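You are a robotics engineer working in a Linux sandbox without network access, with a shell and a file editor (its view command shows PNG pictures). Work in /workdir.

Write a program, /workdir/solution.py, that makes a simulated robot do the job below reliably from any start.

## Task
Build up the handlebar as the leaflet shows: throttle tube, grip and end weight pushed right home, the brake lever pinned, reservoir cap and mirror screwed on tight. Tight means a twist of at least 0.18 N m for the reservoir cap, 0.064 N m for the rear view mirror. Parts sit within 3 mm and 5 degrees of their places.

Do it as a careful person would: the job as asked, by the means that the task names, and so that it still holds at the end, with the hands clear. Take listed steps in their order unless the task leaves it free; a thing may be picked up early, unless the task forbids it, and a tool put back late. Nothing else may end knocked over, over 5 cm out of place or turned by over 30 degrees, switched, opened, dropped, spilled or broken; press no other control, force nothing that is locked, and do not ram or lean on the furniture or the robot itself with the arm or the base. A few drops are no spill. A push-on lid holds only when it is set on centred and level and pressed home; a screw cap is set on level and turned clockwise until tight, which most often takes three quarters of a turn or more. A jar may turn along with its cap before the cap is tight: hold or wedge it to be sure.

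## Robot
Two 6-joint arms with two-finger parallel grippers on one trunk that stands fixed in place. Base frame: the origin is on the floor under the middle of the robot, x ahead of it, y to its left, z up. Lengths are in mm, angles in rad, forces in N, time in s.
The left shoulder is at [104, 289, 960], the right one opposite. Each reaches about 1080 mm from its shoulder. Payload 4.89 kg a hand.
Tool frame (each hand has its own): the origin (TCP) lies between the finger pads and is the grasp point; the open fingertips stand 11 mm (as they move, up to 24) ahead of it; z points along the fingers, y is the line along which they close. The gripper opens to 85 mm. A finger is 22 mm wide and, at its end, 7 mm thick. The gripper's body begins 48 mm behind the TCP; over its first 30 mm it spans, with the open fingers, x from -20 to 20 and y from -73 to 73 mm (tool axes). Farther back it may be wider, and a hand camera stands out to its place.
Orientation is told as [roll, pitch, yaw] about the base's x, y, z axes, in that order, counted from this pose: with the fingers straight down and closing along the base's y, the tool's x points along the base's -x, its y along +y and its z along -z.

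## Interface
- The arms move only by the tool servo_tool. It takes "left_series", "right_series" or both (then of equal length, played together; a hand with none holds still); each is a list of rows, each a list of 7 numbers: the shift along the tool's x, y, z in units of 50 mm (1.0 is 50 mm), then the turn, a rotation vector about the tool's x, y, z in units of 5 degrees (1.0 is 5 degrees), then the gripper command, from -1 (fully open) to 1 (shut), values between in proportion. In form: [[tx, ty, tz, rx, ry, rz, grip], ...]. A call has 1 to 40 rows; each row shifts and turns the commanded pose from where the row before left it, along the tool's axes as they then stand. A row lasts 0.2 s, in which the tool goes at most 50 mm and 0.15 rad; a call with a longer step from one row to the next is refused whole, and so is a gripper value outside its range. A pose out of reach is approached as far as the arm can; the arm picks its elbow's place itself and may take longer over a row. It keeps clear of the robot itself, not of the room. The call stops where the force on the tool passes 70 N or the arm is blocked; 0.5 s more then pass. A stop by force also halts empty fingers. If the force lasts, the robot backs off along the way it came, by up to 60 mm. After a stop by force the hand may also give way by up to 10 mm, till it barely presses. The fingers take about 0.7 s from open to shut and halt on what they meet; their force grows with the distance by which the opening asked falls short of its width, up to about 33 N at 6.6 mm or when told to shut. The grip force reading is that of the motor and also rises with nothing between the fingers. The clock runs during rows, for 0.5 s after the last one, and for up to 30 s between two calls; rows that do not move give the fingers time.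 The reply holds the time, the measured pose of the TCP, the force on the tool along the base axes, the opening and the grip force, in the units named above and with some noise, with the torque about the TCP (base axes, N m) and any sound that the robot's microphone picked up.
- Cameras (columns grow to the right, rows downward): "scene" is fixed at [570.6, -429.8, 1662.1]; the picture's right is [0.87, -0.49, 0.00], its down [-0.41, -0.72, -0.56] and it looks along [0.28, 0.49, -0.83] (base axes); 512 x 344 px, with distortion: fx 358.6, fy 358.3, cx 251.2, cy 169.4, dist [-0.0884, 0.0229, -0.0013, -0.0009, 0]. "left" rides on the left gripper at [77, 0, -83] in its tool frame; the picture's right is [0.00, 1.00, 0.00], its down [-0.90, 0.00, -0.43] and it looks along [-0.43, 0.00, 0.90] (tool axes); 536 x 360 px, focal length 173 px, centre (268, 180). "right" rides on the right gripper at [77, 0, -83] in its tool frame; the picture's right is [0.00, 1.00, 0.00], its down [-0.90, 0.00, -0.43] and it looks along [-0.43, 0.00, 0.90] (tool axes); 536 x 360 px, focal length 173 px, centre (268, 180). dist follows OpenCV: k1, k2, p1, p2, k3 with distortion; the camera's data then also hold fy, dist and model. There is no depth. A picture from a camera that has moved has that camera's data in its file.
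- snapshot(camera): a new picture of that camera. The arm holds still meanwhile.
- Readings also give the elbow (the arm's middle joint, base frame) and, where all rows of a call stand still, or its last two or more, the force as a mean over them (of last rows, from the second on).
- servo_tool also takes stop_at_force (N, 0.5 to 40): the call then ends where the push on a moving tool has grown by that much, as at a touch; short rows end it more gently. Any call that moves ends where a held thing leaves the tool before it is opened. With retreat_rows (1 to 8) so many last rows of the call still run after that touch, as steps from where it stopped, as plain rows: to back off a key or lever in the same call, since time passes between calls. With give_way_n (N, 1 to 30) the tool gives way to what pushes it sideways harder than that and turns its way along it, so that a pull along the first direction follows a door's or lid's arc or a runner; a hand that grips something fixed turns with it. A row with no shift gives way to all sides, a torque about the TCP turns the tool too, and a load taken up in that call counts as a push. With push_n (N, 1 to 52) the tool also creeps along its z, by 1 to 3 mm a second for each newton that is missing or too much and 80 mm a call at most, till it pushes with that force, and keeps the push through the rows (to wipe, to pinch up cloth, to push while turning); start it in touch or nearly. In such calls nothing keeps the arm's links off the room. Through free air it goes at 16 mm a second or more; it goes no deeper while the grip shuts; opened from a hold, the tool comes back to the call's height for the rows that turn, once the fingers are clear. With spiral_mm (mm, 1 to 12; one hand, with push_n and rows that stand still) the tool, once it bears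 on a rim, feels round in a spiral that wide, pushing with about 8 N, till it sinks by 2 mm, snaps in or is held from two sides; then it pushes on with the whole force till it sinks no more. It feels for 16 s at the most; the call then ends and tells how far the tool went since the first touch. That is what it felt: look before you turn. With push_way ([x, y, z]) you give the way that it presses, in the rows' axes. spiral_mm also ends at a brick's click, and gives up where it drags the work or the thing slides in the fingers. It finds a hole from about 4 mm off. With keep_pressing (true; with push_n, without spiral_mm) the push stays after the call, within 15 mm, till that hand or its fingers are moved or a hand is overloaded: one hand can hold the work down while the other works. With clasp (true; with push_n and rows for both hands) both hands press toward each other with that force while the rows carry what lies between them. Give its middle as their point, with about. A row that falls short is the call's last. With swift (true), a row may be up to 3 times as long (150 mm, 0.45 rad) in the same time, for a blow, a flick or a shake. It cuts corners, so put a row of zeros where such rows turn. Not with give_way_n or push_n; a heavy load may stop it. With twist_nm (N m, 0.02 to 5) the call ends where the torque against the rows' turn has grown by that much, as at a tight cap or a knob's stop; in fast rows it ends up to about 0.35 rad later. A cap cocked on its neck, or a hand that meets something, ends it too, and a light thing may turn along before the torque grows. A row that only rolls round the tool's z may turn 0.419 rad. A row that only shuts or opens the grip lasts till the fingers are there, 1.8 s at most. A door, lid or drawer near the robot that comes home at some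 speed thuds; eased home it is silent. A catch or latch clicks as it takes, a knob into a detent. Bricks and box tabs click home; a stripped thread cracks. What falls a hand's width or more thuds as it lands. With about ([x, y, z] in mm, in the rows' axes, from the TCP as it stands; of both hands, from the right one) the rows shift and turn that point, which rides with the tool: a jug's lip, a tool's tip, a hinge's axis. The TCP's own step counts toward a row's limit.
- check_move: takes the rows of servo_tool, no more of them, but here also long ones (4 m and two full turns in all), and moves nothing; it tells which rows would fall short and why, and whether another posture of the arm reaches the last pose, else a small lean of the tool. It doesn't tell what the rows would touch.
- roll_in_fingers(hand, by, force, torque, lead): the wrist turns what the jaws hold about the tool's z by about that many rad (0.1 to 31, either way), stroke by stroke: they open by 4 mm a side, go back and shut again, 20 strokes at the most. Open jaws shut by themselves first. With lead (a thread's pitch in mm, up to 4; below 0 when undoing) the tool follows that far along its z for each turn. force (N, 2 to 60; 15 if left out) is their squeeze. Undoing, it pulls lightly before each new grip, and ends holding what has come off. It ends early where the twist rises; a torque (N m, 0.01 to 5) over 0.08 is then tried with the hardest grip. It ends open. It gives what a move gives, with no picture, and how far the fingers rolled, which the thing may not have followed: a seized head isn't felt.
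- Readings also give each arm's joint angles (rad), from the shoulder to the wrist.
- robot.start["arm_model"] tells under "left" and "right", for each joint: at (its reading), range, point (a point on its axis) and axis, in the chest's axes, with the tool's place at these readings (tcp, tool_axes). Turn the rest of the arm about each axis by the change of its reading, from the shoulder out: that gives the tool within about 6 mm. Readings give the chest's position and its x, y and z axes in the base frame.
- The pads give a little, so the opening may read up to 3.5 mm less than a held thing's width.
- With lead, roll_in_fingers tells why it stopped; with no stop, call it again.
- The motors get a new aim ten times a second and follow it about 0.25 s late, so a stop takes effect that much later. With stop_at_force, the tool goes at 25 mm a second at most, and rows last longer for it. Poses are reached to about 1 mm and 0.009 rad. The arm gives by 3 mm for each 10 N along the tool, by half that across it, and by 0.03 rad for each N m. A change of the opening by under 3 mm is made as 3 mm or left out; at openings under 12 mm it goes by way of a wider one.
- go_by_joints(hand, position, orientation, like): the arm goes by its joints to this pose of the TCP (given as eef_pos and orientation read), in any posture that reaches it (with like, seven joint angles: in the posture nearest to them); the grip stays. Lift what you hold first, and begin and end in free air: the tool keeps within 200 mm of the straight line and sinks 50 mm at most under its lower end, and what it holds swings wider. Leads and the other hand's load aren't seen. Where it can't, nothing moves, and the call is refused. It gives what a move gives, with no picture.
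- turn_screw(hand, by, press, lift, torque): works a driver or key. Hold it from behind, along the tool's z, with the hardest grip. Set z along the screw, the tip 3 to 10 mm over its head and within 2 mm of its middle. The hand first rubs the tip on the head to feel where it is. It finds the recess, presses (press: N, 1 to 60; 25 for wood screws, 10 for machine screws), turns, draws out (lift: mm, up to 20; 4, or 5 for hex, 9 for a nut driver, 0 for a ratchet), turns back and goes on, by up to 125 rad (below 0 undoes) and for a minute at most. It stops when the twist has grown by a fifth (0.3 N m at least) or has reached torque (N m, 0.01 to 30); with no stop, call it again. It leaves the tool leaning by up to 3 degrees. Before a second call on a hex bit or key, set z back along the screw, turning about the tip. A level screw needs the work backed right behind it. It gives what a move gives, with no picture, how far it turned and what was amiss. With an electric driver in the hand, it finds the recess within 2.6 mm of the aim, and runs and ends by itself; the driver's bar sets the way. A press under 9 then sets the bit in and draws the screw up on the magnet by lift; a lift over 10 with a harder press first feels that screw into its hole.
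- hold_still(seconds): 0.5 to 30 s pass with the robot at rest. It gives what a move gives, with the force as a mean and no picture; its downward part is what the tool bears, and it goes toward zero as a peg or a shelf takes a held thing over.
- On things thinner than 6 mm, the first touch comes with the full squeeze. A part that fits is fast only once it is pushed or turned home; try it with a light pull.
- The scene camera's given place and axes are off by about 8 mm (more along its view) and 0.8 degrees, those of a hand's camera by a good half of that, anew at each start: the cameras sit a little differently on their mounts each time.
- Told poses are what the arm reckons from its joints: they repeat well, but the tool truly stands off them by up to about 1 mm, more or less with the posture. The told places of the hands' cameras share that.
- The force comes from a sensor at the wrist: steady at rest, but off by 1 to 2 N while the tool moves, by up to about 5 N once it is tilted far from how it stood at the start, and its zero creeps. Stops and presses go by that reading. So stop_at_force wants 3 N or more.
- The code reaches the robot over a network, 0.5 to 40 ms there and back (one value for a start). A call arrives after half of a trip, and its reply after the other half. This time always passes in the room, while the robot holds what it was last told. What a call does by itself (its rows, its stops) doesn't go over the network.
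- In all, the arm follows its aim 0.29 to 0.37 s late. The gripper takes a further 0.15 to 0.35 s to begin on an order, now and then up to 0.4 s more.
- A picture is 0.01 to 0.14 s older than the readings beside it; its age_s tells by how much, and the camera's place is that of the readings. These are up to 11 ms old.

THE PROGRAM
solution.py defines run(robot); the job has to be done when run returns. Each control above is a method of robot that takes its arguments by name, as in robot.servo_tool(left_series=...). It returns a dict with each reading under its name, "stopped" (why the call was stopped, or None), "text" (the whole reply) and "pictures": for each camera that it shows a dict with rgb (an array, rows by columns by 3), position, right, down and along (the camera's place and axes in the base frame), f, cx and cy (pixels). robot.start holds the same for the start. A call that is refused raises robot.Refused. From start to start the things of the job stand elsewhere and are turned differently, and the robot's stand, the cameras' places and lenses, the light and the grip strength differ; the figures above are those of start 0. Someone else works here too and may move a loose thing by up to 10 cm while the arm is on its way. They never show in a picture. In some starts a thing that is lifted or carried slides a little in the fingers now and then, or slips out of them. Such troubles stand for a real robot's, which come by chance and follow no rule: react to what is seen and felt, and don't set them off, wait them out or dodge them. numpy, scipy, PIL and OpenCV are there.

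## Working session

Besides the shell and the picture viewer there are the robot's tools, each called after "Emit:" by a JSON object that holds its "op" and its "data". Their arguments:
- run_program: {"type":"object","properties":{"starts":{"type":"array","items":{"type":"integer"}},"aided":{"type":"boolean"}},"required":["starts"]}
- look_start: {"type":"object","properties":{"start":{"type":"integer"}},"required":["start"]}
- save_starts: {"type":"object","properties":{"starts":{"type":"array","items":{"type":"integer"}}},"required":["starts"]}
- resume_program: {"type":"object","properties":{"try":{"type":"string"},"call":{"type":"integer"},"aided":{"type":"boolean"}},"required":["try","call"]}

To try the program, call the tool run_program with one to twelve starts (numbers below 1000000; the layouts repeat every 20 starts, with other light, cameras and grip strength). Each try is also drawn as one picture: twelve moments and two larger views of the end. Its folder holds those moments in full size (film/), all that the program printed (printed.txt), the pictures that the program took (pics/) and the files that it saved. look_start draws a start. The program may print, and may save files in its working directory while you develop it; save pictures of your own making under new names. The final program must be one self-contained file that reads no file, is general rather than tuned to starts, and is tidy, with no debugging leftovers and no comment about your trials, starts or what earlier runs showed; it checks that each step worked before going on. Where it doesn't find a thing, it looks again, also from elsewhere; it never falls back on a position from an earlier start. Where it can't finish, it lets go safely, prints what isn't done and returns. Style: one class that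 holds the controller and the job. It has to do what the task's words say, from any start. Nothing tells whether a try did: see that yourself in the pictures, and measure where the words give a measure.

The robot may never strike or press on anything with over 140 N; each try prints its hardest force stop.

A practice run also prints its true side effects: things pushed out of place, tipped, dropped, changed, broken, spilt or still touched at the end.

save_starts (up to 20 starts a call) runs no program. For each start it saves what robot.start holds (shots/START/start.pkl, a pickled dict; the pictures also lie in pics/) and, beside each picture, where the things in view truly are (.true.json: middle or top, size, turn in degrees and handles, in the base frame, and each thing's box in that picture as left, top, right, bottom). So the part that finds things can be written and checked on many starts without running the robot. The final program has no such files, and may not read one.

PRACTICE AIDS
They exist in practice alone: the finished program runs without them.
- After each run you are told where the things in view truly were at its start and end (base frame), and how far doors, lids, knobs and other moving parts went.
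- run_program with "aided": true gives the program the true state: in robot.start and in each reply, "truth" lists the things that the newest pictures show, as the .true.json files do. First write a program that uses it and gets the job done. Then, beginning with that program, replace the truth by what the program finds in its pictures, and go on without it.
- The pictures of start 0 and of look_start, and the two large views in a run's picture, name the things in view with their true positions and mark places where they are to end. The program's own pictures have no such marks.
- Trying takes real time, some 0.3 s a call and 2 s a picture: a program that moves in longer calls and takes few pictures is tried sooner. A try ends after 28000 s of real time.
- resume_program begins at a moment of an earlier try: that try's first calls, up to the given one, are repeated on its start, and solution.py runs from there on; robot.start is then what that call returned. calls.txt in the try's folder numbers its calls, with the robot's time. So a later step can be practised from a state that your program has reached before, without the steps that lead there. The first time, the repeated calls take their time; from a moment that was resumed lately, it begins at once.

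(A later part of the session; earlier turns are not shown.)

```bash
cd /workdir && wc -l src/* && cat mk.sh && cat src/g_job.py
```

```text
  183 src/a_geo.py
  102 src/b_shapes.py
  113 src/c_parts.py
  170 src/d_motion.py
  234 src/e_vision.py
   75 src/f_plan.py
  426 src/g_job.py
 1303 total
#!/bin/bash
# mk.sh [tail]
cd /workdir; cat src/[a-y]_*.py > lib.py; cat lib.py ${1:-src/z_run.py} > solution.py

    # ---- Looking for things

    def survey(self):
        """Finds the board and the jig, how the cameras truly sit, and then the leaflet and the parts."""
        views = self.overview(0)
        pose = self.find_board(views)
        self.things.update({name: placed(name, pose) for name in ("board", "bench", "holders", "jig")})
        board, jig = self.things["board"], self.things["jig"]
        mounts = [(self.mounts[hand], (5, 5, 5, 0.5, 0.5, 0.5)) for hand in HANDS]
        self.fit(views, [(board, (30, 30, 30, 0.3, 0.3, 5)), *mounts], (16, 10, 6, 3))
        jig.pose = board.pose
        for hand in HANDS:
            outward = SIDE[hand] * Y
            spot = carry(board.pose, [[-70, 0, 40]]) + 130 * outward
            for toward, side in ((Z, outward), (Z + 0.7 * outward, outward), (Z - 0.8 * X, -X),
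                                 (Z - 0.5 * outward, -outward), (Z, -outward)):
                views.append(self.viewpoint(hand, spot, toward, 290, side))
            self.park(hand)
        self.fit(views, [(board, (10, 10, 10, 0.1, 0.1, 2)), *mounts], (10, 5, 3))
        jig.pose = board.pose
        self.fit(views, [(board, STEADY), (jig, (10, 10, 1, 0.1, 0.1, 3)), *mounts], (5, 3, 2, 2))
        self.things["bench"].pose = self.things["holders"].pose = board.pose
        if min(self.score(board), self.score(jig)) < FOUND:
            raise RuntimeError("the board with the jig was not found")
        views = views[:2] + views[2::2]
        self.settle(self.search("leaflet", views, carry(board.pose, X * 350), (250, 600), 15), views, 14, 0.2)
        for name in ("grip", "tube", "weight", "lever", "mirror", "cap", "diaphragm", "plate", "pin"):
            self.scan(name, views)

    def overview(self, round_):
        """Views from high over the bench, from other places in each round."""
        views = []
        for hand in HANDS:
            self.park(OTHER[hand])
            for x, y, lean in [[(740, 190, 0)], [(700, 60, 10), (720, 380, 0)], [(620, 250, -10), (800, 280, 30)]][round_ % 3]:
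                self.go(hand, shift(x, SIDE[hand] * y, 1130 - 40 * (round_ > 0)) @ twist(Y * -lean) @ DOWN)
                views.append(self.snap(hand))
        self.park(HANDS[-1])
        return views

    def scan(self, name, views):
        """Seeks a part all over the bench."""
        self.things.pop(name, None)
        board, holder = self.things["board"].pose, PARTS[name].holder
        guesses = self.search(name, views, board[:3, 3], (300, 520), 4 if name == "pin" else 5)
        if holder is not None:
            guesses.append(placed(name, board @ holder))
        return self.settle(guesses, views, 5)

    def close_views(self, points):
        """Views of some points from two sides, by the hand that is nearer to them."""
        hand = min(HANDS, key=lambda side: np.linalg.norm(self.shoulders[side] - points.mean(0)))
        self.park(OTHER[hand])
        gap = 130 + np.ptp(points, axis=0).max() / 2
        return [self.viewpoint(hand, points, toward, gap, -X) for toward in (Z - 0.9 * X - 0.3 * SIDE[hand] * Y, Z + SIDE[hand] * Y)]

    def locate(self, name):
        """Looks closely at a part where it was last seen, and all over the bench if it is not there. Gives the views."""
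        for round_ in range(1, 7):
            if name not in self.things and not self.scan(name, self.overview(round_)):
                continue
            known = self.things.pop(name)
            middle = carry(known.pose, known.middle)
            self.things[name] = known
            views = self.close_views(self.spots(known))
            if not self.settle([placed(name, known.pose, known.slack), *self.on_jig(name, middle)], views, 5, 0):
                continue
            if self.depth_left(name) is None or self.score(self.things[name]) < FOUND:
                guesses = [self.things[name], *self.search(name, views, middle, [60 + np.ptp(cloud(name), axis=0).max()] * 2, 3)]
                if not self.settle(guesses, views, 4):
                    del self.things[name]
                    continue
            thing = self.things[name]
            if self.depth_left(name) is not None:
                self.fit(views, [(thing, thing.slack), (self.things["jig"], STEADY), (views[1], DRIFT)], (3, 2, 2))
            if np.linalg.norm(carry(thing.pose, thing.middle) - middle) < 30:
                return views
        raise RuntimeError(f"the {name} is nowhere to be seen")

    def spots(self, thing):
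        points = cloud(thing.name)
        return carry(self.where(thing), points[::len(points) // 40 + 1])

    def on_jig(self, name, near):
        """Guesses at a part that is at home or on its way in, if that is near."""
        home, way = self.home(name), self.things["jig"].pose[:3, :3] @ PARTS[name].ready
        if np.linalg.norm(home[:3, 3] - near) > 260:
            return []
        way = way * (1, 1, name != "lever")
        parts = np.arange(0, np.linalg.norm(way) - 10, 8)
        return [placed(name, shift(unit(way) * part) @ home, ON_JIG) for part in parts]

    def offset(self, name, pose=None):
        """How far a part is from its place, in the axes of that place, and by how many degrees it is askew."""
        error = inverse(self.home(name)) @ (self.where(self.things[name]) if pose is None else pose)
        return error[:3, 3], angle(error[:3, 2], Z) if name in ROUND | {"mirror"} else np.linalg.norm(turn_of(error))

    def depth_left(self, name):
        """How much farther a part that has started on its way in has to go; None if it has not started."""
        off, askew = self.offset(name)
        if name == "lever":
            return np.linalg.norm(off) if np.linalg.norm(off) < 25 and askew < 25 else None
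        started = np.hypot(*off[:2]) < 6 and -5 < off[2] < np.linalg.norm(PARTS[name].ready) - 12 and askew < 15
        return off[2] if started else None

    def seated(self, name):
        off, askew = self.offset(name)
        return np.linalg.norm(off) < 2 and askew < 4.5

    # ---- Taking and leaving parts

    def confirm(self, thing, hand, views):
        """Takes a new view and refines a resting part's pose with it; the part must still be there."""
        views.append(self.snap(hand))
        self.fit(views, [(thing, thing.slack)], (3, 2, 2))
        if thing.counts[-1] > 8 and thing.scores[-1] < 0.5 * self.score(thing):
            raise RuntimeError(f"the {thing.name} is no longer where it was seen")

    def take(self, name, plan, views, squeeze):
        """Goes to a part, checks that it is still there, and closes the fingers on it."""
        thing, part, hand = self.things[name], PARTS[name], plan.hand
        self.park(OTHER[hand])
        self.set_fingers(hand, part.opening)
        self.go(hand, self.backed(hand, plan.tool))
        tool, thing.pose = plan.tool, plan.tool @ inverse(plan.grasp)
        for gap in (12, 0):
            before = carry(thing.pose, thing.middle)
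            self.confirm(thing, hand, views)
            tool = shift(carry(thing.pose, thing.middle) - before) @ tool
            self.slide(hand, tool @ shift(Z * -gap), stop_at_force=6)
            if (inverse(tool) @ self.tool(hand))[2, 3] < -gap - 3:
                raise RuntimeError(f"the fingers met something before the {name}")
        self.confirm(thing, hand, views)
        self.set_fingers(hand, squeeze)
        if abs(self.width(hand) - part.width) > (7 if name == "grip" else 3):
            raise RuntimeError(f"the fingers closed to {self.width(hand)} mm on the {name}")
        held = inverse(self.tool(hand)) @ thing.pose
        pinch = carry(held @ plan.grasp, Z * (fingertip(part.width) - 5))
        squared = twist(swing((held @ plan.grasp)[:3, 1], Y), pinch) @ held
        thing.hand, thing.pose = hand, shift(Y * -pinch[1]) @ squared

    def lift(self, thing, away=LIFT):
        self.slide(thing.hand, shift(away) @ self.tool(thing.hand), PARTS[thing.name].pace / 3)
        self.check_hold(thing, [self.snap(thing.hand)])

    def check_hold(self, thing, views):
        """Finds how a held part lies in the fingers and, where another hand looks on, where the jig is against it."""
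        hand, name = thing.hand, thing.name
        others = [(self.things["jig"], STEADY), *((view, DRIFT) for view in views[1:])] if len(views) > 1 else []
        if self.width(hand) > PARTS[name].width - 4:
            self.fit(views, [(thing, HELD), *others])
            if thing.scores[thing.counts > 20].min(initial=1) < SURE:
                pads = Z * fingertip(self.width(hand))
                guesses = [placed(name, shift(x, 0, z) @ twist(Y * turn, pads) @ thing.pose, HELD)
                           for x, z, turn in product((0, -10, 10), (0, 8), (0, -8, 8, -20, 20, -35, 35))]
                for guess in guesses:
                    guess.hand = hand
                self.settle(guesses, views, 6, self.score(thing) + 0.05)
                thing = self.things[name]
                self.fit(views, [(thing, HELD), *others], (3, 2))
            if self.score(thing) > FOUND - 0.08:
                return
        raise RuntimeError(f"the {name} is not in the {hand} hand")

    def let_go(self, hand):
        """Opens the fingers off what they hold and backs the hand away."""
        thing = self.load(hand)
        if thing:
            thing.pose, thing.hand, thing.slack = self.where(thing), None, ASKEW
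            self.set_fingers(hand, PARTS[thing.name].opening)
        self.back_off(hand)

    def backed(self, hand, tool):
        """A tool pose drawn back along the fingers, by STANDOFF where the arm reaches that."""
        poses = [tool @ shift(Z * -gap) for gap in (STANDOFF, 40, 25)]
        return next((pose for pose in poses if self.spare(hand, [pose]) > 0), poses[-1])

    def back_off(self, hand):
        self.slide(hand, self.backed(hand, self.tool(hand)), 12)

    def bring(self, thing, pose, away, tilt=None):
        """Carries a held part to where it stands off a pose by away."""
        hand, name = thing.hand, thing.name
        tool = self.roomiest(name, hand, self.stations(name, hand, inverse(thing.pose), pose, away, tilt), -4)[1]
        if tool is None:
            raise RuntimeError(f"the {name} cannot be set in as it lies in the fingers")
        self.go(hand, shift(away) @ tool)

    def move_over(self, name, views):
        """Lays a part down where and as it can be taken to the jig."""
        thing = self.things[name]
        for pose in islice(self.resting_places(name), 8):
            plan = self.plan(name, [(thing.pose, LIFT), (pose, LIFT)], MAKESHIFT.get(name, ()))
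            if plan:
                self.take(name, plan, views, PARTS[name].squeeze)
                self.lift(thing)
                self.bring(self.things[name], pose, LIFT)
                self.push(plan.hand, -Z, LIFT[2] + 4, 3)
                self.let_go(plan.hand)
                return
        raise RuntimeError(f"no hand can take the {name} as it lies")

    # ---- Setting parts in

    def push(self, hand, way, length, force, step=3):
        """Moves along a way till the push grows by force, and tells whether it did."""
        return self.slide(hand, shift(unit(way) * length) @ self.tool(hand), step, stop_at_force=force)

    def aligned(self, thing, offset):
        """The tool pose that puts a held part square to its place and off it by offset (in the jig's axes)."""
        home, pose = self.home(thing.name), self.where(thing)
        if thing.name in ROUND:
            home = frame(home[:3, 3], home[:3, 2], pose[:3, 0])
        return shift(self.things["jig"].pose[:3, :3] @ offset) @ home @ inverse(thing.pose)

    def line_up(self, name):
        """Holds a part ready before its place, watched by both cameras till it stands right."""
        part, hand, jig = PARTS[name], self.things[name].hand, self.things["jig"]
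        self.reserved[hand] = [self.aligned(self.things[name], part.ready * 0)]
        mouth = carry(jig.pose, part.home[:3, 3] + part.ready - unit(part.ready) * 8) + ring(X * 0, Z, 7, 12)
        for _ in range(3):
            views = [self.viewpoint(OTHER[hand], mouth, jig.pose[:3, :3] @ toward, 150) for toward in part.watch]
            self.check_hold(self.things[name], [self.snap(hand), *views])
            goal, tool = self.aligned(self.things[name], part.ready), self.tool(hand)
            self.slide(hand, goal, 4)
            if np.linalg.norm((goal - tool)[:3, 3]) < 3 and np.linalg.norm(turn_of(inverse(tool) @ goal)) < 2:
                break
        self.reserved[hand] = []

    def feed(self, name, force, enough):
        """Moves a held part in along its axis till it meets force, feeling round the mouth till it is in far enough."""
        thing, axis = self.things[name], self.home(name)[:3, 2]
        hand, start = thing.hand, self.tool(thing.hand)
        for aside in [X * 0, *ring(X * 0, axis, 1, 5)]:
            if aside.any():
                gap = (self.tool(hand) - start)[:3, 3] @ axis + 6
                self.slide(hand, shift(axis * 6) @ self.tool(hand))
                self.slide(hand, shift(axis * gap + aside) @ start)
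            self.push(hand, -axis, self.offset(name)[0][2] + (-5 if name in SLID else 3), force)
            if self.offset(name)[0][2] < enough:
                return True
        return False

    def ease_grip(self):
        """Lets the grip spring back to round while the fingers are level, so that it cannot roll off them."""
        hand, axis = self.things["grip"].hand, self.home("grip")[:3, 2]
        tool = self.tool(hand)
        self.go(hand, shift(Z * 110) @ twist(axis * 20, tool[:3, 3]) @ tool)
        self.set_fingers(hand, EASED)
        self.follow(hand, [self.tool(hand)] * 10)
        self.go(hand, tool)

    def start_grip(self):
        """Slips the lightly held grip onto the tube, takes hold of it and rolls the hand up clear of the holders."""
        hand, axis = self.things["grip"].hand, self.home("grip")[:3, 2]
        self.slide(hand, self.aligned(self.things["grip"], PARTS["grip"].ready + Y * 36), 2)
        self.check_hold(self.things["grip"], [self.snap(hand), self.snap(OTHER[hand])])
        if (self.depth_left("grip") or np.inf) > 110:
            return False
        self.set_fingers(hand, 0)
        self.slide(hand, twist(axis * -15, self.home("grip")[:3, 3]) @ self.tool(hand), 6)
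        return True

    def seat_lever(self):
        """Lays the lever's eye on the lower jaw and moves it into the corner of the perch, where the holes meet."""
        hand, axes = self.things["lever"].hand, self.things["jig"].pose[:3, :3]
        for axis, way, length, force, step in ((2, -1, 16, 3, 2), (1, 1, 36, 4, 2), (0, -1, 7, 4, 1.5)):
            self.push(hand, way * axes[:, axis], length, force, step)
            if abs(self.offset("lever")[0][axis]) > 2.5:
                self.slide(hand, shift(axes @ (1, -30 - self.offset("lever")[0][1], 0.5)) @ self.tool(hand), 4)
                return False
        return True

    def set_in(self, name):
        """Carries a held part to the jig and sets it in, lining it up anew if it does not go."""
        part, hand = PARTS[name], self.things[name].hand
        self.bring(self.things[name], *self.home_stop(name))
        if name == "grip":
            self.ease_grip()
        for _ in range(3):
            self.line_up(name)
            ready = self.tool(hand)
            if name in ("grip", "lever"):
                entered = self.start_grip() if name == "grip" else self.seat_lever()
            else:
                entered = self.feed(name, *ENTRY[name])
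            if entered:
                return
            self.slide(hand, ready, 4)
        raise RuntimeError(f"the {name} does not go in")

    def push_home(self, name):
        """Pushes a held part along the bar till it stops, the last bit slowly."""
        hand, axis = self.things[name].hand, self.home(name)[:3, 2]
        depth = self.offset(name)[0][2]
        if depth < 7 or not self.push(hand, -axis, depth - 5, 16):
            self.push(hand, -axis, 16, 13, 1)

    def fetch(self, name, views):
        """Takes a part from where it is, be that part way in, and brings it home."""
        thing, started = self.things[name], self.depth_left(name) is not None
        if started and name in SLID:
            plan = self.plan(name, [(thing.pose, self.home(name)[:3, 3] - thing.pose[:3, 3])])
        else:
            away = self.things["jig"].pose[:3, :3] @ (PARTS[name].ready * (1, 1, name != "lever")) if started else LIFT
            plan = self.plan(name, [(thing.pose, away), self.home_stop(name)])
        if plan is None:
            self.move_over(name, views)
            return
        if started and name in SLID:
            self.take(name, plan, views, 0)
        else:
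            self.take(name, plan, views, PARTS[name].squeeze)
            self.lift(thing, away)
            self.set_in(name)
        if name in SLID:
            self.push_home(name)
        self.let_go(plan.hand)

    def press(self, name):
        """Presses a part that has started on its way down, with shut fingertips."""
        thing, top = self.things[name], Z * cloud(name)[:, 2].max()
        spot = carry(thing.pose, top * (name != "diaphragm") + Z * 3 * (name == "diaphragm")) + Z * (fingertip(0) + 12)
        obstacles = self.obstacles("left", (name, "right"))
        tools = [(self.spare(hand, [tool]) + 5 * self.clearance(hand, [shift(Z * -14) @ tool], 0, obstacles), hand, tool)
                 for hand in HANDS for tool in (shift(spot) @ twist(Z * yaw) @ DOWN for yaw in range(0, 360, 45))]
        _, hand, tool = max(tools, key=lambda entry_: entry_[0])
        self.park(OTHER[hand])
        self.set_fingers(hand, 0)
        self.go(hand, tool)
        self.push(hand, -Z, 16 + self.depth_left(name), 12, 1.5)
        self.back_off(hand)

    # ---- Screwing parts tight

    def screw(self, name, views):
        """Takes a part that stands on its thread straight from above and turns it till it is tight."""
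        plan = self.plan(name, [(self.things[name].pose, LIFT, 0)])
        if plan is None:
            raise RuntimeError(f"no hand reaches the {name} from above")
        if name == "cap":
            self.screw_cap(plan, views)
        else:
            self.screw_mirror(plan, views)
        self.tight.add(name)

    def screw_cap(self, plan, views):
        hand, cap = plan.hand, self.things["cap"]
        self.take("cap", plan, views, 0)
        cap.pose, cap.hand = self.home("cap"), None
        for _ in range(4):
            self.reply.update(self.robot.roll_in_fingers(hand=hand, by=8, force=25, torque=0.3, lead=2.4))
            self.opening[hand] = self.width(hand)
            if "torque" in (self.reply["stopped"] or ""):
                self.back_off(hand)
                return
        raise RuntimeError("the cap does not get tight")

    def screw_mirror(self, plan, views):
        """Turns the mirror by its head in half turns; between them the open hand rises over it and rolls back."""
        hand, mirror = plan.hand, self.things["mirror"]
        stem = self.home("mirror")[:3, 3]
        self.take("mirror", plan, views, 0)
        for _ in range(12):
            tool = self.tool(hand)
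            stroke = int(min(180, 150 - self.posture(hand, tool)[1]) / 2)
            self.follow(hand, [twist(Z * -2 * step, stem) @ tool for step in range(1, stroke + 1)], twist_nm=0.12)
            if self.reply["stopped"]:
                self.follow(hand, [self.tool(hand) @ twist(Z * 0.2 * step) for step in (1, 2, 3, 3, 3)])
                if abs(self.reply[hand + "_moment"][2]) > 0.12:
                    self.let_go(hand)
                    return
            else:
                tool = twist(Z * 180, stem) @ self.tool(hand)
                self.let_go(hand)
                self.slide(hand, shift(Z * STANDOFF) @ tool, 45)
                self.slide(hand, tool, stop_at_force=6)
                self.set_fingers(hand, 0)
                mirror.pose, mirror.hand = inverse(self.tool(hand)) @ mirror.pose, hand
        raise RuntimeError("the mirror does not get tight")

    # ---- The job

    def recover(self):
        """Frees the hands after a step that went wrong, laying down what they may still hold."""
        for hand in HANDS:
            self.reserved[hand] = []
            thing = self.load(hand)
            if thing and self.depth_left(thing.name) is None and self.width(hand) > PARTS[thing.name].width - 4:
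                self.set_fingers(hand, PARTS[thing.name].squeeze)
                for pose in islice(self.resting_places(thing.name), 1):
                    self.bring(thing, pose, LIFT)
                    self.push(hand, -Z, LIFT[2] + 4, 3)
            if thing or self.clearance(hand, [self.tool(hand)], self.width(hand), self.obstacles(hand)) < 15:
                self.let_go(hand)

    def build(self, name):
        """Gets one part into its place, going by what it finds each time that it looks."""
        pressed = False
        for _ in range(10):
            try:
                views = self.locate(name)
                started = self.depth_left(name) is not None
                if started and name in SCREWED - self.tight:
                    self.screw(name, views)
                elif self.seated(name):
                    self.done.add(name)
                    return
                elif started and name in ("pin", "diaphragm", "plate") and not pressed:
                    pressed = True
                    self.press(name)
                else:
                    pressed = False
                    self.fetch(name, views)
            except (RuntimeError, self.robot.Refused) as trouble:
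                print(f"Trying anew: {trouble}.")
                self.recover()
        raise RuntimeError(f"the {name} is not in its place")

    def run(self):
        self.survey()
        for name in PARTS:
            self.build(name)
        for hand in HANDS:
            self.park(hand)
```

```bash
cd /workdir && cat src/a_geo.py src/c_parts.py src/d_motion.py
```

```text
"""Builds up a motorcycle handlebar with two arms and their hand cameras.

Lengths are in mm and poses are 4 x 4 matrices. Every thing is a list of convex solids, which serve
to find it in pictures, to tell what hides it and to keep the hands clear of it.
"""
from collections import namedtuple
from functools import lru_cache
from itertools import islice, product
from types import SimpleNamespace

import cv2
import numpy as np
from scipy.ndimage import gaussian_filter1d
from scipy.spatial import ConvexHull
from scipy.spatial.transform import Rotation

X, Y, Z = np.eye(3)
Solid = namedtuple("Solid", "points planes ends sides colour middle reach")


def unit(vector):
    return np.asarray(vector, float) / np.linalg.norm(vector)


def shift(*offset):
    pose = np.eye(4)
    pose[:3, 3] = np.hstack(offset)
    return pose


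def frame(origin, z, x):
    """The pose at origin with this z axis and its x axis as near to x as can be."""
    z = unit(z)
    x = unit(x - z * np.dot(x, z))
    pose = shift(origin)
    pose[:3, :3] = np.column_stack([x, np.cross(z, x), z])
    return pose


def inverse(pose):
    return np.linalg.inv(pose)


def carry(pose, points):
    return np.asarray(points, float) @ pose[:3, :3].T + pose[:3, 3]


def angle(a, b):
    return np.degrees(np.arccos(np.clip(unit(a) @ unit(b), -1, 1)))


def turn_of(pose):
    """A pose's rotation vector in degrees."""
    return Rotation.from_matrix(pose[:3, :3]).as_rotvec(degrees=True)


def twist(turn, about=(0, 0, 0)):
    """The turn by a rotation vector in degrees."""
    pose = np.eye(4)
    pose[:3, :3] = cv2.Rodrigues(np.radians(turn, dtype=float))[0]
    pose[:3, 3] = about - pose[:3, :3] @ about
    return pose


def swing(old, new):
    """The least rotation vector that turns the one direction into the other."""
    axis = np.cross(old, new)
    return axis / (np.linalg.norm(axis) + 1e-12) * angle(old, new)


def solid(points, colour=None):
    """The convex hull of points. An edge is its two ends and the planes of the faces that meet in it."""
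    points = np.asarray(points, float)
    hull = ConvexHull(points)
    faces, corners = np.nonzero(hull.neighbors > np.arange(hull.nsimplex)[:, None])
    ends = points[hull.simplices[faces[:, None], (corners[:, None] + (1, 2)) % 3]]
    sides = hull.equations[np.column_stack([faces, hull.neighbors[faces, corners]])]
    bent = np.abs(sides[:, 0] - sides[:, 1]).max(1) > 1e-4
    middle = (points.min(0) + points.max(0)) / 2
    return Solid(points[hull.vertices], np.unique(hull.equations.round(4), axis=0), ends[bent], sides[bent], colour,
                 middle, np.linalg.norm(points - middle, axis=1).max())


def block(xs, ys, zs, colour=None):
    return solid(list(product(xs, ys, zs)), colour)


def ring(middle, axis, radius, count=32):
    across = unit(np.cross(axis, X if abs(unit(axis)[0]) < 0.9 else Y))
    turns = np.arange(count)[:, None] * 2 * np.pi / count
    return middle + radius * (np.cos(turns) * across + np.sin(turns) * np.cross(unit(axis), across))


def rod(start, end, radius, colour=None, count=32):
    axis = np.subtract(end, start)
    return solid(np.vstack([ring(start, axis, radius, count), ring(end, axis, radius, count)]), colour)


def capsule(start, end, radius, colour=None):
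    ways = np.array([unit(way) for way in product((-1, 0, 1), repeat=3) if any(way)]) * radius
    return solid(np.vstack([start + ways, end + ways]), colour)


def turned(colour, *profile):
    """A solid of revolution about z, from pairs of height and radius."""
    return solid(np.vstack([ring(Z * height, Z, radius) for height, radius in profile]), colour)


def rounded(corners, radius, axis, ends, colour=None):
    """A slab along an axis whose outline runs round circles at these corners."""
    return solid(np.vstack([ring(corner + axis * end, axis, radius, 24) for corner in corners for end in ends]), colour)


def distance(piece, points):
    """How far points (in the solid's frame) lie outside a solid at the least; below 0 inside."""
    return (points @ piece.planes[:, :3].T + piece.planes[:, 3]).max(-1)


def entry(piece, eye, ways):
    """How far sight lines from eye (unit vectors, in the solid's frame) run till they meet a solid."""
    lengths = np.full(len(ways), np.inf)
    along = np.maximum(ways @ (piece.middle - eye), 0)
    near = np.sum((piece.middle - eye) ** 2) - along ** 2 < piece.reach ** 2
    if near.any():
        slope = ways[near] @ piece.planes[:, :3].T
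        cut = -(piece.planes[:, :3] @ eye + piece.planes[:, 3]) / np.where(slope == 0, 1e-9, slope)
        first, last = np.where(slope < 0, cut, 0).max(1), np.where(slope >= 0, cut, np.inf).min(1)
        lengths[near] = np.where(first < last, first, np.inf)
    return lengths


def sight(eye, ways, scenery, colours=None):
    """How far one sees along these lines; 0 where one would look for a colour against that same colour."""
    lengths = np.full(len(ways), 1e4)
    for pose, shape in scenery:
        local_eye, local_ways = carry(inverse(pose), eye), ways @ pose[:3, :3]
        for piece in shape:
            met = entry(piece, local_eye, local_ways)
            if colours is not None and piece.colour:
                met[np.isfinite(met) & (colours == piece.colour)] = 0
            lengths = np.minimum(lengths, met)
    return lengths


def hidden(eye, points, scenery, colours=None):
    lengths = np.linalg.norm(points - eye, axis=1)
    return sight(eye, (points - eye) / lengths[:, None], scenery, colours) < lengths - 4


def fill(shape, spacing, depth=np.inf):
    """Points spread through the solids of a shape, down to this depth under their surface."""
    clouds = []
    for piece in shape:
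        gap = max(spacing, piece.reach / 12)
        lines = [np.linspace(low, high, int((high - low) / gap) + 2)
                 for low, high in zip(piece.points.min(0), piece.points.max(0))]
        grid = np.stack(np.meshgrid(*lines), -1).reshape(-1, 3)
        outside = distance(piece, grid)
        clouds += [grid[(outside < 0.01) & (outside > -depth)], piece.points[::len(piece.points) // 24 + 1]]
    return np.vstack(clouds)


def silhouette(piece, eye, gap):
    """Points on a solid's outline as seen from eye, gap rad apart, and the outward normals there."""
    facing = piece.sides[..., :3] @ eye + piece.sides[..., 3] > 0
    starts, ends = piece.ends[facing[:, 0] != facing[:, 1]].transpose(1, 0, 2)
    normals = np.cross(starts - eye, ends - starts)
    lengths = np.linalg.norm(normals, axis=1) + 1e-9
    normals *= (np.sign(((starts - piece.middle) * normals).sum(1)) / lengths)[:, None]
    marks = np.r_[0, np.cumsum(lengths / (((starts + ends) / 2 - eye) ** 2).sum(1))]
    gap = max(gap, marks[-1] / 300)
    spots = np.interp(np.arange(gap / 2, marks[-1], gap), marks, np.arange(len(marks)))
    edge = spots.astype(int)
    return starts[edge] + (ends - starts)[edge] * (spots - edge)[:, None], normals[edge]



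def sample(image, pixels):
    """An image's values at an array of pixel places."""
    places = pixels.reshape(-1, 2).astype(np.float32)
    grid = np.resize(places, (len(places) // 1024 + 1, 1024, 2))
    values = cv2.remap(image, grid, None, cv2.INTER_LINEAR, borderMode=cv2.BORDER_REPLICATE)
    return values.reshape(-1, *image.shape[2:])[:len(places)].reshape(pixels.shape[:-1] + image.shape[2:])


@lru_cache(maxsize=None)
def cloud(name):
    return fill(SHAPES[name], 6)


@lru_cache(maxsize=None)
def squashed_grip(width):
    """The rubber grip's solids when fingers that close along its y press it oval."""
    share = min(width / 35, 1)
    return [solid(piece.points * (1.7 - 0.7 * share, share, 1), piece.colour) for piece in SHAPES["grip"]]


def lowest(name, pose):
    return min(carry(pose, piece.points)[:, 2].min() for piece in SHAPES[name])


@lru_cache(maxsize=None)
def landmarks(name):
    """The middle of a thing's first solid and, by colour, points inside it (weight above 0) and round it (below 0)."""
    shape = [piece for piece in SHAPES[name] if piece.colour]
    size = np.ptp(cloud(name), axis=0).max()
    skin = 5 + size / 40
    points = np.random.default_rng(0).uniform(cloud(name).min(0) - 2 * skin, cloud(name).max(0) + 2 * skin, (40000, 3))
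    gaps = np.array([distance(piece, points) for piece in shape])
    marks = {piece.colour: [] for piece in shape}
    for piece, gap in zip(shape, gaps):
        count = round(60 * piece.reach / sum(other.reach for other in shape))
        for chosen, weight in ((gap < 0, 1 / 60), ((gaps.min(0) > skin / 2) & (gap < skin * 1.5), -1 / 60)):
            marks[piece.colour] += [(*point, weight) for point in points[chosen][:count]]
    return shape[0].middle, {colour: np.array(rows) for colour, rows in marks.items()}


def grasps(spot, down, alongs, width, insets, leans):
    """Tool poses in a part's frame, each with a cost, whose pads close on spot this far behind their ends."""
    return [(abs(lean) / 2 + 15 * first + 10 * second, frame(spot, down, along) @ twist(Y * lean)
             @ shift(10 * np.sin(np.radians(lean)), 0, inset - fingertip(width)))
            for (first, along), (second, inset) in product(enumerate(alongs), enumerate(insets))
            for lean in sorted({*leans, *np.negative(leans)})]


# home: its place on the jig. ready: where it waits to go in, from home. short: how far from home it may be let go.
# holder: its place on the board. opening, squeeze, width: the fingers before, as told and as read when they hold it.
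# pace: mm a row when it is carried. watch: the ways from which the other hand looks on.
Part = namedtuple("Part", "home ready short holder opening squeeze width pace watch grasps")
BLADE = unit(LEVER_LINE[1] - LEVER_LINE[2])
PARTS = {
    "tube": Part(frame((0, 10, 80), -Y, Z), Y * -143, 0, frame((-95, -195.5, 28), -Y, Z), 50, 0, 26, 25, [(-1, 0.4, 0.6)],
                 grasps(Z * 65, -X, (-Z, Z), 26, (14, 10), (0, 20, 35))),
    "grip": Part(frame((0, 4.5, 80), -Y, Z), Y * -135, 85, frame((-95, 289.5, 32), -Y, Z), 50, 28.5, 29, 15, [(0, 0.3, 1)],
                 grasps(Z * 57, -X, (-Z, Z), 29, (21, 15), (0, 15))),
    "weight": Part(frame((0, -84, 80), -Y, Z), Y * -49, 0, frame((-115, -66, 22), -Y, Z), 50, 0, 30, 25, [(-1, 0.4, 0.6)],
                   grasps(Z * 46, -X, (-Z, Z), 30, (11,), (0, 20, 35))),
    "lever": Part(shift(PIVOT), np.array([2, -30, 12]), 0, shift(95, -166, 16), 28, 0, 11, 25, [(-0.3, 0.8, 0.8)],
                  grasps((18.2, -46, 0), -Z, (BLADE, -BLADE), 11, (9, 3), (0, 15, 30, 45))),
    "pin": Part(shift(PIVOT - Z * 11), Z * 32, 11, None, 28, 0, 13, 25, [(-1, 0.3, 0.6), (0, -1, 0.6)],
                grasps(Z * 27, -Z, (X,), 13, (5,), (0, 20, 35)) + grasps(Z * 26, -X, (Z, -Z), 13, (3.6,), (0, 25, 38, 45, 52))),
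    "diaphragm": Part(shift(RESERVOIR + Z * 107), Z * 27, 8, None, 0, 13, 13, 25, [(-0.5, 1, 0.6)],
                      grasps(Z * 6, -Z, (X,), 0, (3,), (0, 8, 15))),
    "plate": Part(shift(RESERVOIR + Z * 111.5), Z * 25, 6, None, 54, 0, 38, 25, [(-0.5, 1, 0.6)],
                  grasps(Z * 9.5, -Z, (X,), 38, (4.5, 3), (0, 12, 25))),
    "cap": Part(shift(RESERVOIR + Z * 107.5), Z * 28, 4.5, None, 66, 0, 50, 25, [(-0.5, 1, 0.6)],
                grasps(Z * 10, -Z, (X,), 50, (5.5,), (0, 12, 25))),
    "mirror": Part(shift(BOSS + Z * 102), Z * 24, 4, shift(125, 290, 1), 40, 0, 16, 25, [(-1, 0, 0.4), (0, -1, 0.5)],
                   grasps(Z * 128, -Z, (Y, -Y), 16, (17,), (0, 10, 20, 30))),
}
# The push with which a part is fed in, and how far from home it must then be at the most.
ENTRY = {"tube": (6, 115), "weight": (6, 22), "pin": (4, 13.5), "diaphragm": (12, 3), "plate": (4, 8.5), "cap": (4, 7),
         "mirror": (4, 7)}
# Grasps that serve only to get a part back to its holder.
MAKESHIFT = {"grip": grasps(Z * 57, -X, (-Z, Z), 29, (8,), (0, 20)),
             "mirror": [grasp for side in (-X, X) for grasp in grasps(Z * 70, side, (Z, -Z), 8, (4,), (30, 45))]}
ROUND = {"tube", "grip", "weight", "pin", "diaphragm", "plate", "cap"}
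SLID, SCREWED = {"tube", "grip", "weight"}, {"cap", "mirror"}
# The rubber grip goes on only while it is round: it then lies on the lower of two level fingers that barely touch it.
EASED = 32.5

# How far a pose is likely to be off before a fit: three shifts, then three turns in degrees.
FLAT, ASKEW = (10, 10, 0.7, 0.3, 0.3, 15), (10, 10, 5, 10, 10, 15)
HELD, STEADY, DRIFT = (6, 1.5, 6, 2, 8, 3), (2, 2, 1, 0.1, 0.1, 1), (0.8, 0.8, 0.8, 0.15, 0.15, 0.15)
# How a thing may rest: its turn from upright, the height over the board's top that bears it, the yaws to try.
BENCH, BENCH_EDGE = -14, -215
LEVELS = (0, BENCH, 9)
UPRIGHT, LYING = np.eye(4), twist(X * 90)
DISC_RESTS = [*((twist(X * lean), level, 1, FLAT) for lean in (0, 180) for level in LEVELS),
              *((twist(X * lean), level, 12, ASKEW) for lean in (20, 50) for level in (0, BENCH))]
RESTS = {"leaflet": [(UPRIGHT, BENCH, 60, (30, 30, 1, 0.3, 0.3, 15))],
         "mirror": [(UPRIGHT, 1, 24, (10, 10, 2, 2, 2, 15)),
                    *((twist(Y * lean), level, 48, ASKEW) for lean in (90, -90) for level in (0, BENCH))],
         **{name: [(LYING, level, 36, ASKEW) for level in LEVELS] for name in ("tube", "grip", "weight")},
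         "lever": [(UPRIGHT, 8, 90, FLAT),
                   *((turn, level, 90, ASKEW) for turn in (UPRIGHT, twist(Y * 180)) for level in (0, BENCH))],
         **{name: DISC_RESTS for name in ("cap", "diaphragm", "plate")},
         "pin": [*((UPRIGHT, level, 1, FLAT) for level in LEVELS), *((LYING, level, 18, ASKEW) for level in LEVELS)]}
FOUND, SURE = 0.33, 0.5


def placed(name, pose, slack=ASKEW):
    """A thing at a pose, in the base frame or, once it has a hand, in that hand's tool frame."""
    return SimpleNamespace(name=name, pose=pose, middle=cloud(name).mean(0), hand=None, slack=slack)


def turns(name, pose):
    """The poses in which a part looks as it does in this one."""
    if name not in ROUND:
        return [pose]
    level = frame(pose[:3, 3], pose[:3, 2], Z if abs(pose[2, 2]) < 0.97 else X)
    return [level @ twist(Z * roll) for roll in range(0, 360, 10)]


STANDOFF, LIFT = 55, Z * 40
ON_JIG = (2, 6, 2, 3, 3, 3)


class Handlebar:
    """The controller and the job. A step that goes wrong raises RuntimeError and is tried anew."""

    def __init__(self, robot):
        self.robot = robot
        self.reply = dict(robot.start)
        self.lens = robot.start["pictures"]["left"]
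        self.shoulders = {hand: carry(shift(robot.start["chest position"]), robot.start["arm_model"][hand]["point"][0])
                          for hand in HANDS}
        self.opening = {hand: 85 for hand in HANDS}
        self.mounts = {hand: SimpleNamespace(pose=CAMERA, middle=np.zeros(3), hand=hand) for hand in HANDS}
        self.wood = {}
        self.things = {}
        self.reserved = {hand: [] for hand in HANDS}
        self.done, self.tight = set(), set()

    # ---- Readings and plain moves

    def tool(self, hand):
        pose = shift(self.reply[hand + "_eef_pos"])
        pose[:3, :3] = Rotation.from_euler("xyz", self.reply[hand + "_orientation"]).as_matrix()
        return pose @ DOWN

    def width(self, hand):
        return self.reply[hand + "_grip_width"]

    def force(self, hand):
        return np.array(self.reply[hand + "_contact_force"])

    def load(self, hand):
        return next((thing for thing in self.things.values() if thing.hand == hand), None)

    def where(self, thing, view=None):
        """A thing's pose in the base frame, now or when a view was taken. A held thing keeps its pose in the hand."""
        if thing.hand is None:
            return self.home(thing.name) if getattr(thing, "name", None) in self.done else thing.pose
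        return (view.tools[thing.hand] if view else self.tool(thing.hand)) @ thing.pose

    def follow(self, hand, poses, **options):
        """Sends the tool through these poses, one a row, and tells why it stopped short, if it did."""
        grip = float(np.clip(1 - 2 * self.opening[hand] / 85, -1, 1))
        steps = [inverse(old) @ new for old, new in zip([self.tool(hand), *poses], poses)]
        rows = [[*map(float, step[:3, 3] / 50), *map(float, turn_of(step) / 5), grip] for step in steps]
        for first in range(0, len(rows), 40):
            self.reply.update(self.robot.servo_tool(**{hand + "_series": rows[first:first + 40]}, **options))
            if self.reply["stopped"]:
                break
        return self.reply["stopped"]

    def set_fingers(self, hand, opening):
        self.opening[hand] = opening
        self.follow(hand, [self.tool(hand)] * 2)

    def slide(self, hand, goal, step=10, **options):
        """Moves straight to a pose and tells whether something stopped the tool on the way."""
        poses = self.line(hand, self.tool(hand), goal, step)
        return bool(self.follow(hand, poses + poses[-1:], **options))

    # ---- Reach and clearance

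    def posture(self, hand, tool):
        """For a tool pose: the reach to spare (below 0 if there is none), the wrist's roll and the arm's joints."""
        shoulder, offset, axis = self.shoulders[hand], -SIDE[hand] * ARM_OFFSET, tool[:3, 2]
        wrist = tool[:3, 3] - WRIST * axis
        x, y, _ = wrist - shoulder
        heading = np.arctan2(y, x) - np.arcsin(offset / max(np.hypot(x, y), ARM_OFFSET))
        aside = np.array([-np.sin(heading), np.cos(heading), 0])
        bend = np.cross(axis, aside)
        knuckle = wrist - KNUCKLE * unit(bend)
        line = knuckle - offset * aside - shoulder
        span = np.linalg.norm(line)
        along = (span + (UPPER_ARM ** 2 - FOREARM ** 2) / span) / 2
        rise = np.sqrt(max(UPPER_ARM ** 2 - along ** 2, 0))
        elbow = shoulder + (along * line + rise * np.cross(line, aside)) / span
        roll = np.degrees(np.arctan2(bend @ tool[:3, 1], -bend @ tool[:3, 0]))
        spare = min(UPPER_ARM + FOREARM - 6 - span, span - 260, 4 * (170 - abs(roll)),
                    300 * (np.linalg.norm(bend) - 0.3), 300 * (0.15 - axis[2]))
        joints = [tool[:3, 3] - 185 * axis, wrist - 15 * axis, knuckle - 10 * unit(bend),
                  shoulder + line - 0.15 * offset * aside, elbow, elbow + offset * aside]
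        return spare, roll, np.array(joints)

    def spare(self, hand, tools):
        return min(self.posture(hand, tool)[0] for tool in tools)

    def arm(self, hand, tool, opening):
        """An arm's solids in groups, each with the pose that it is given in."""
        joints = self.posture(hand, tool)[2]
        links = [capsule(start, end, ARM_RADIUS - 8) for start, end in zip(joints, joints[1:])]
        return [(tool, hand_shape(round(opening))), (np.eye(4), links)]

    def obstacles(self, hand, ignore=()):
        other = OTHER[hand]
        groups = [(self.where(thing), SHAPES[name]) for name, thing in self.things.items()
                  if thing.hand != hand and name not in ignore]
        if other not in ignore:
            for tool in [self.tool(other), *self.reserved[other]]:
                groups += self.arm(other, tool, self.width(other))
        return groups

    def clearance(self, hand, tools, opening, obstacles, load=None):
        """The least gap, up to 40 mm, between obstacles and the arm, with a load if given, at these tool poses."""
        points = hand_points(round(opening))
        if load:
            points = np.vstack([points, carry(load.pose, cloud(load.name))])
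        clouds = np.array([carry(tool, points) for tool in tools])
        hubs, reach = clouds.mean(1), np.linalg.norm(points - points.mean(0), axis=1).max()
        joints = np.array([self.posture(hand, tool)[2] for tool in tools])
        links = np.linspace(joints[:, :-1], joints[:, 1:], 7).reshape(-1, 3)
        least = 40
        for pose, shape in obstacles:
            local = inverse(pose)
            local_hubs, local_links = carry(local, hubs), carry(local, links)
            for piece in shape:
                near = np.linalg.norm(local_links - piece.middle, axis=1) < piece.reach + ARM_RADIUS + least
                least = distance(piece, local_links[near]).min(initial=least + ARM_RADIUS) - ARM_RADIUS
                spots = clouds[distance(piece, local_hubs) < reach + least].reshape(-1, 3)
                near = np.sum((spots - carry(pose, piece.middle)) ** 2, 1) < (piece.reach + max(least, 0)) ** 2
                least = distance(piece, carry(local, spots[near])).min(initial=least)
        return least

    # ---- Moves through free air

    def line(self, hand, start, end, step):
        """Poses on the straight way between two, with the wrist rolling the way round that its range allows."""
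        tilt = swing(start[:3, 2], end[:3, 2])
        roll = turn_of(inverse(twist(tilt) @ start) @ end)[2]
        roll += 360 * round((self.posture(hand, end)[1] - self.posture(hand, start)[1] - roll) / 360)
        way, origin = end[:3, 3] - start[:3, 3], start[:3, 3]
        count = int(max(np.linalg.norm(way) / step, np.hypot(np.linalg.norm(tilt), roll) / min(8, 1 + step / 3))) + 1
        return [shift(way * part) @ twist(tilt * part, origin) @ start @ twist(Z * roll * part)
                for part in np.arange(1, count + 1) / count]

    def route(self, hand, goal):
        """The corners of the shortest clear way to a pose: straight, or up, across and down."""
        start, obstacles, load = self.tool(hand), self.obstacles(hand), self.load(hand)
        ends = [self.clearance(hand, [pose], self.width(hand), obstacles, load) for pose in (start, goal)]
        margin = min(15, min(ends) - 1)
        ways = [[start, goal]]
        for rise, back in product((0, 30, 70, 120, 180, 250), (0, 60, 150)):
            level = max(start[2, 3], goal[2, 3]) + rise
            high = [shift(-back * (pose[0, 3] > 700), 0, level - pose[2, 3]) @ pose for pose in (start, goal)]
            halfway = [shift((high[1] - high[0])[:3, 3]) @ high[0], shift((high[0] - high[1])[:3, 3]) @ high[1]]
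            ways += [[start, *high, goal], *([start, high[0], turned_at, high[1], goal] for turned_at in halfway)]
        ways.sort(key=lambda way: np.linalg.norm(np.diff(np.array(way)[:, :3, 3], axis=0), axis=1).sum() + 20 * len(way))
        limit = min(0, self.spare(hand, [start]) - 1)
        for way in ways:
            legs = [self.line(hand, old, new, 25) for old, new in zip(way, way[1:])]
            gaps = [margin, *[12] * (len(legs) - 2), margin]
            if all(self.spare(hand, leg) > limit for leg in legs) and all(
                    self.clearance(hand, leg, self.width(hand), obstacles, load) >= gap for leg, gap in zip(legs, gaps)):
                return way
        return None

    def go(self, hand, goal, way=None):
        way = way or self.route(hand, goal)
        if way is None:
            raise RuntimeError(f"the {hand} hand has no clear way")
        load = self.load(hand)
        step = PARTS[load.name].pace if load else 45
        poses = [pose for old, new in zip(way, way[1:]) for pose in self.line(hand, old, new, step)]
        stopped = self.follow(hand, poses + poses[-1:] * 2)
        if stopped or np.linalg.norm((self.tool(hand) - goal)[:3, 3]) > 5:
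            raise RuntimeError(f"the {hand} hand did not get where it was sent ({stopped})")

    def park(self, hand):
        rest = shift(500, SIDE[hand] * 480, 1100) @ DOWN
        if np.linalg.norm((self.tool(hand) - rest)[:3, 3]) > 10:
            self.go(hand, rest)
```

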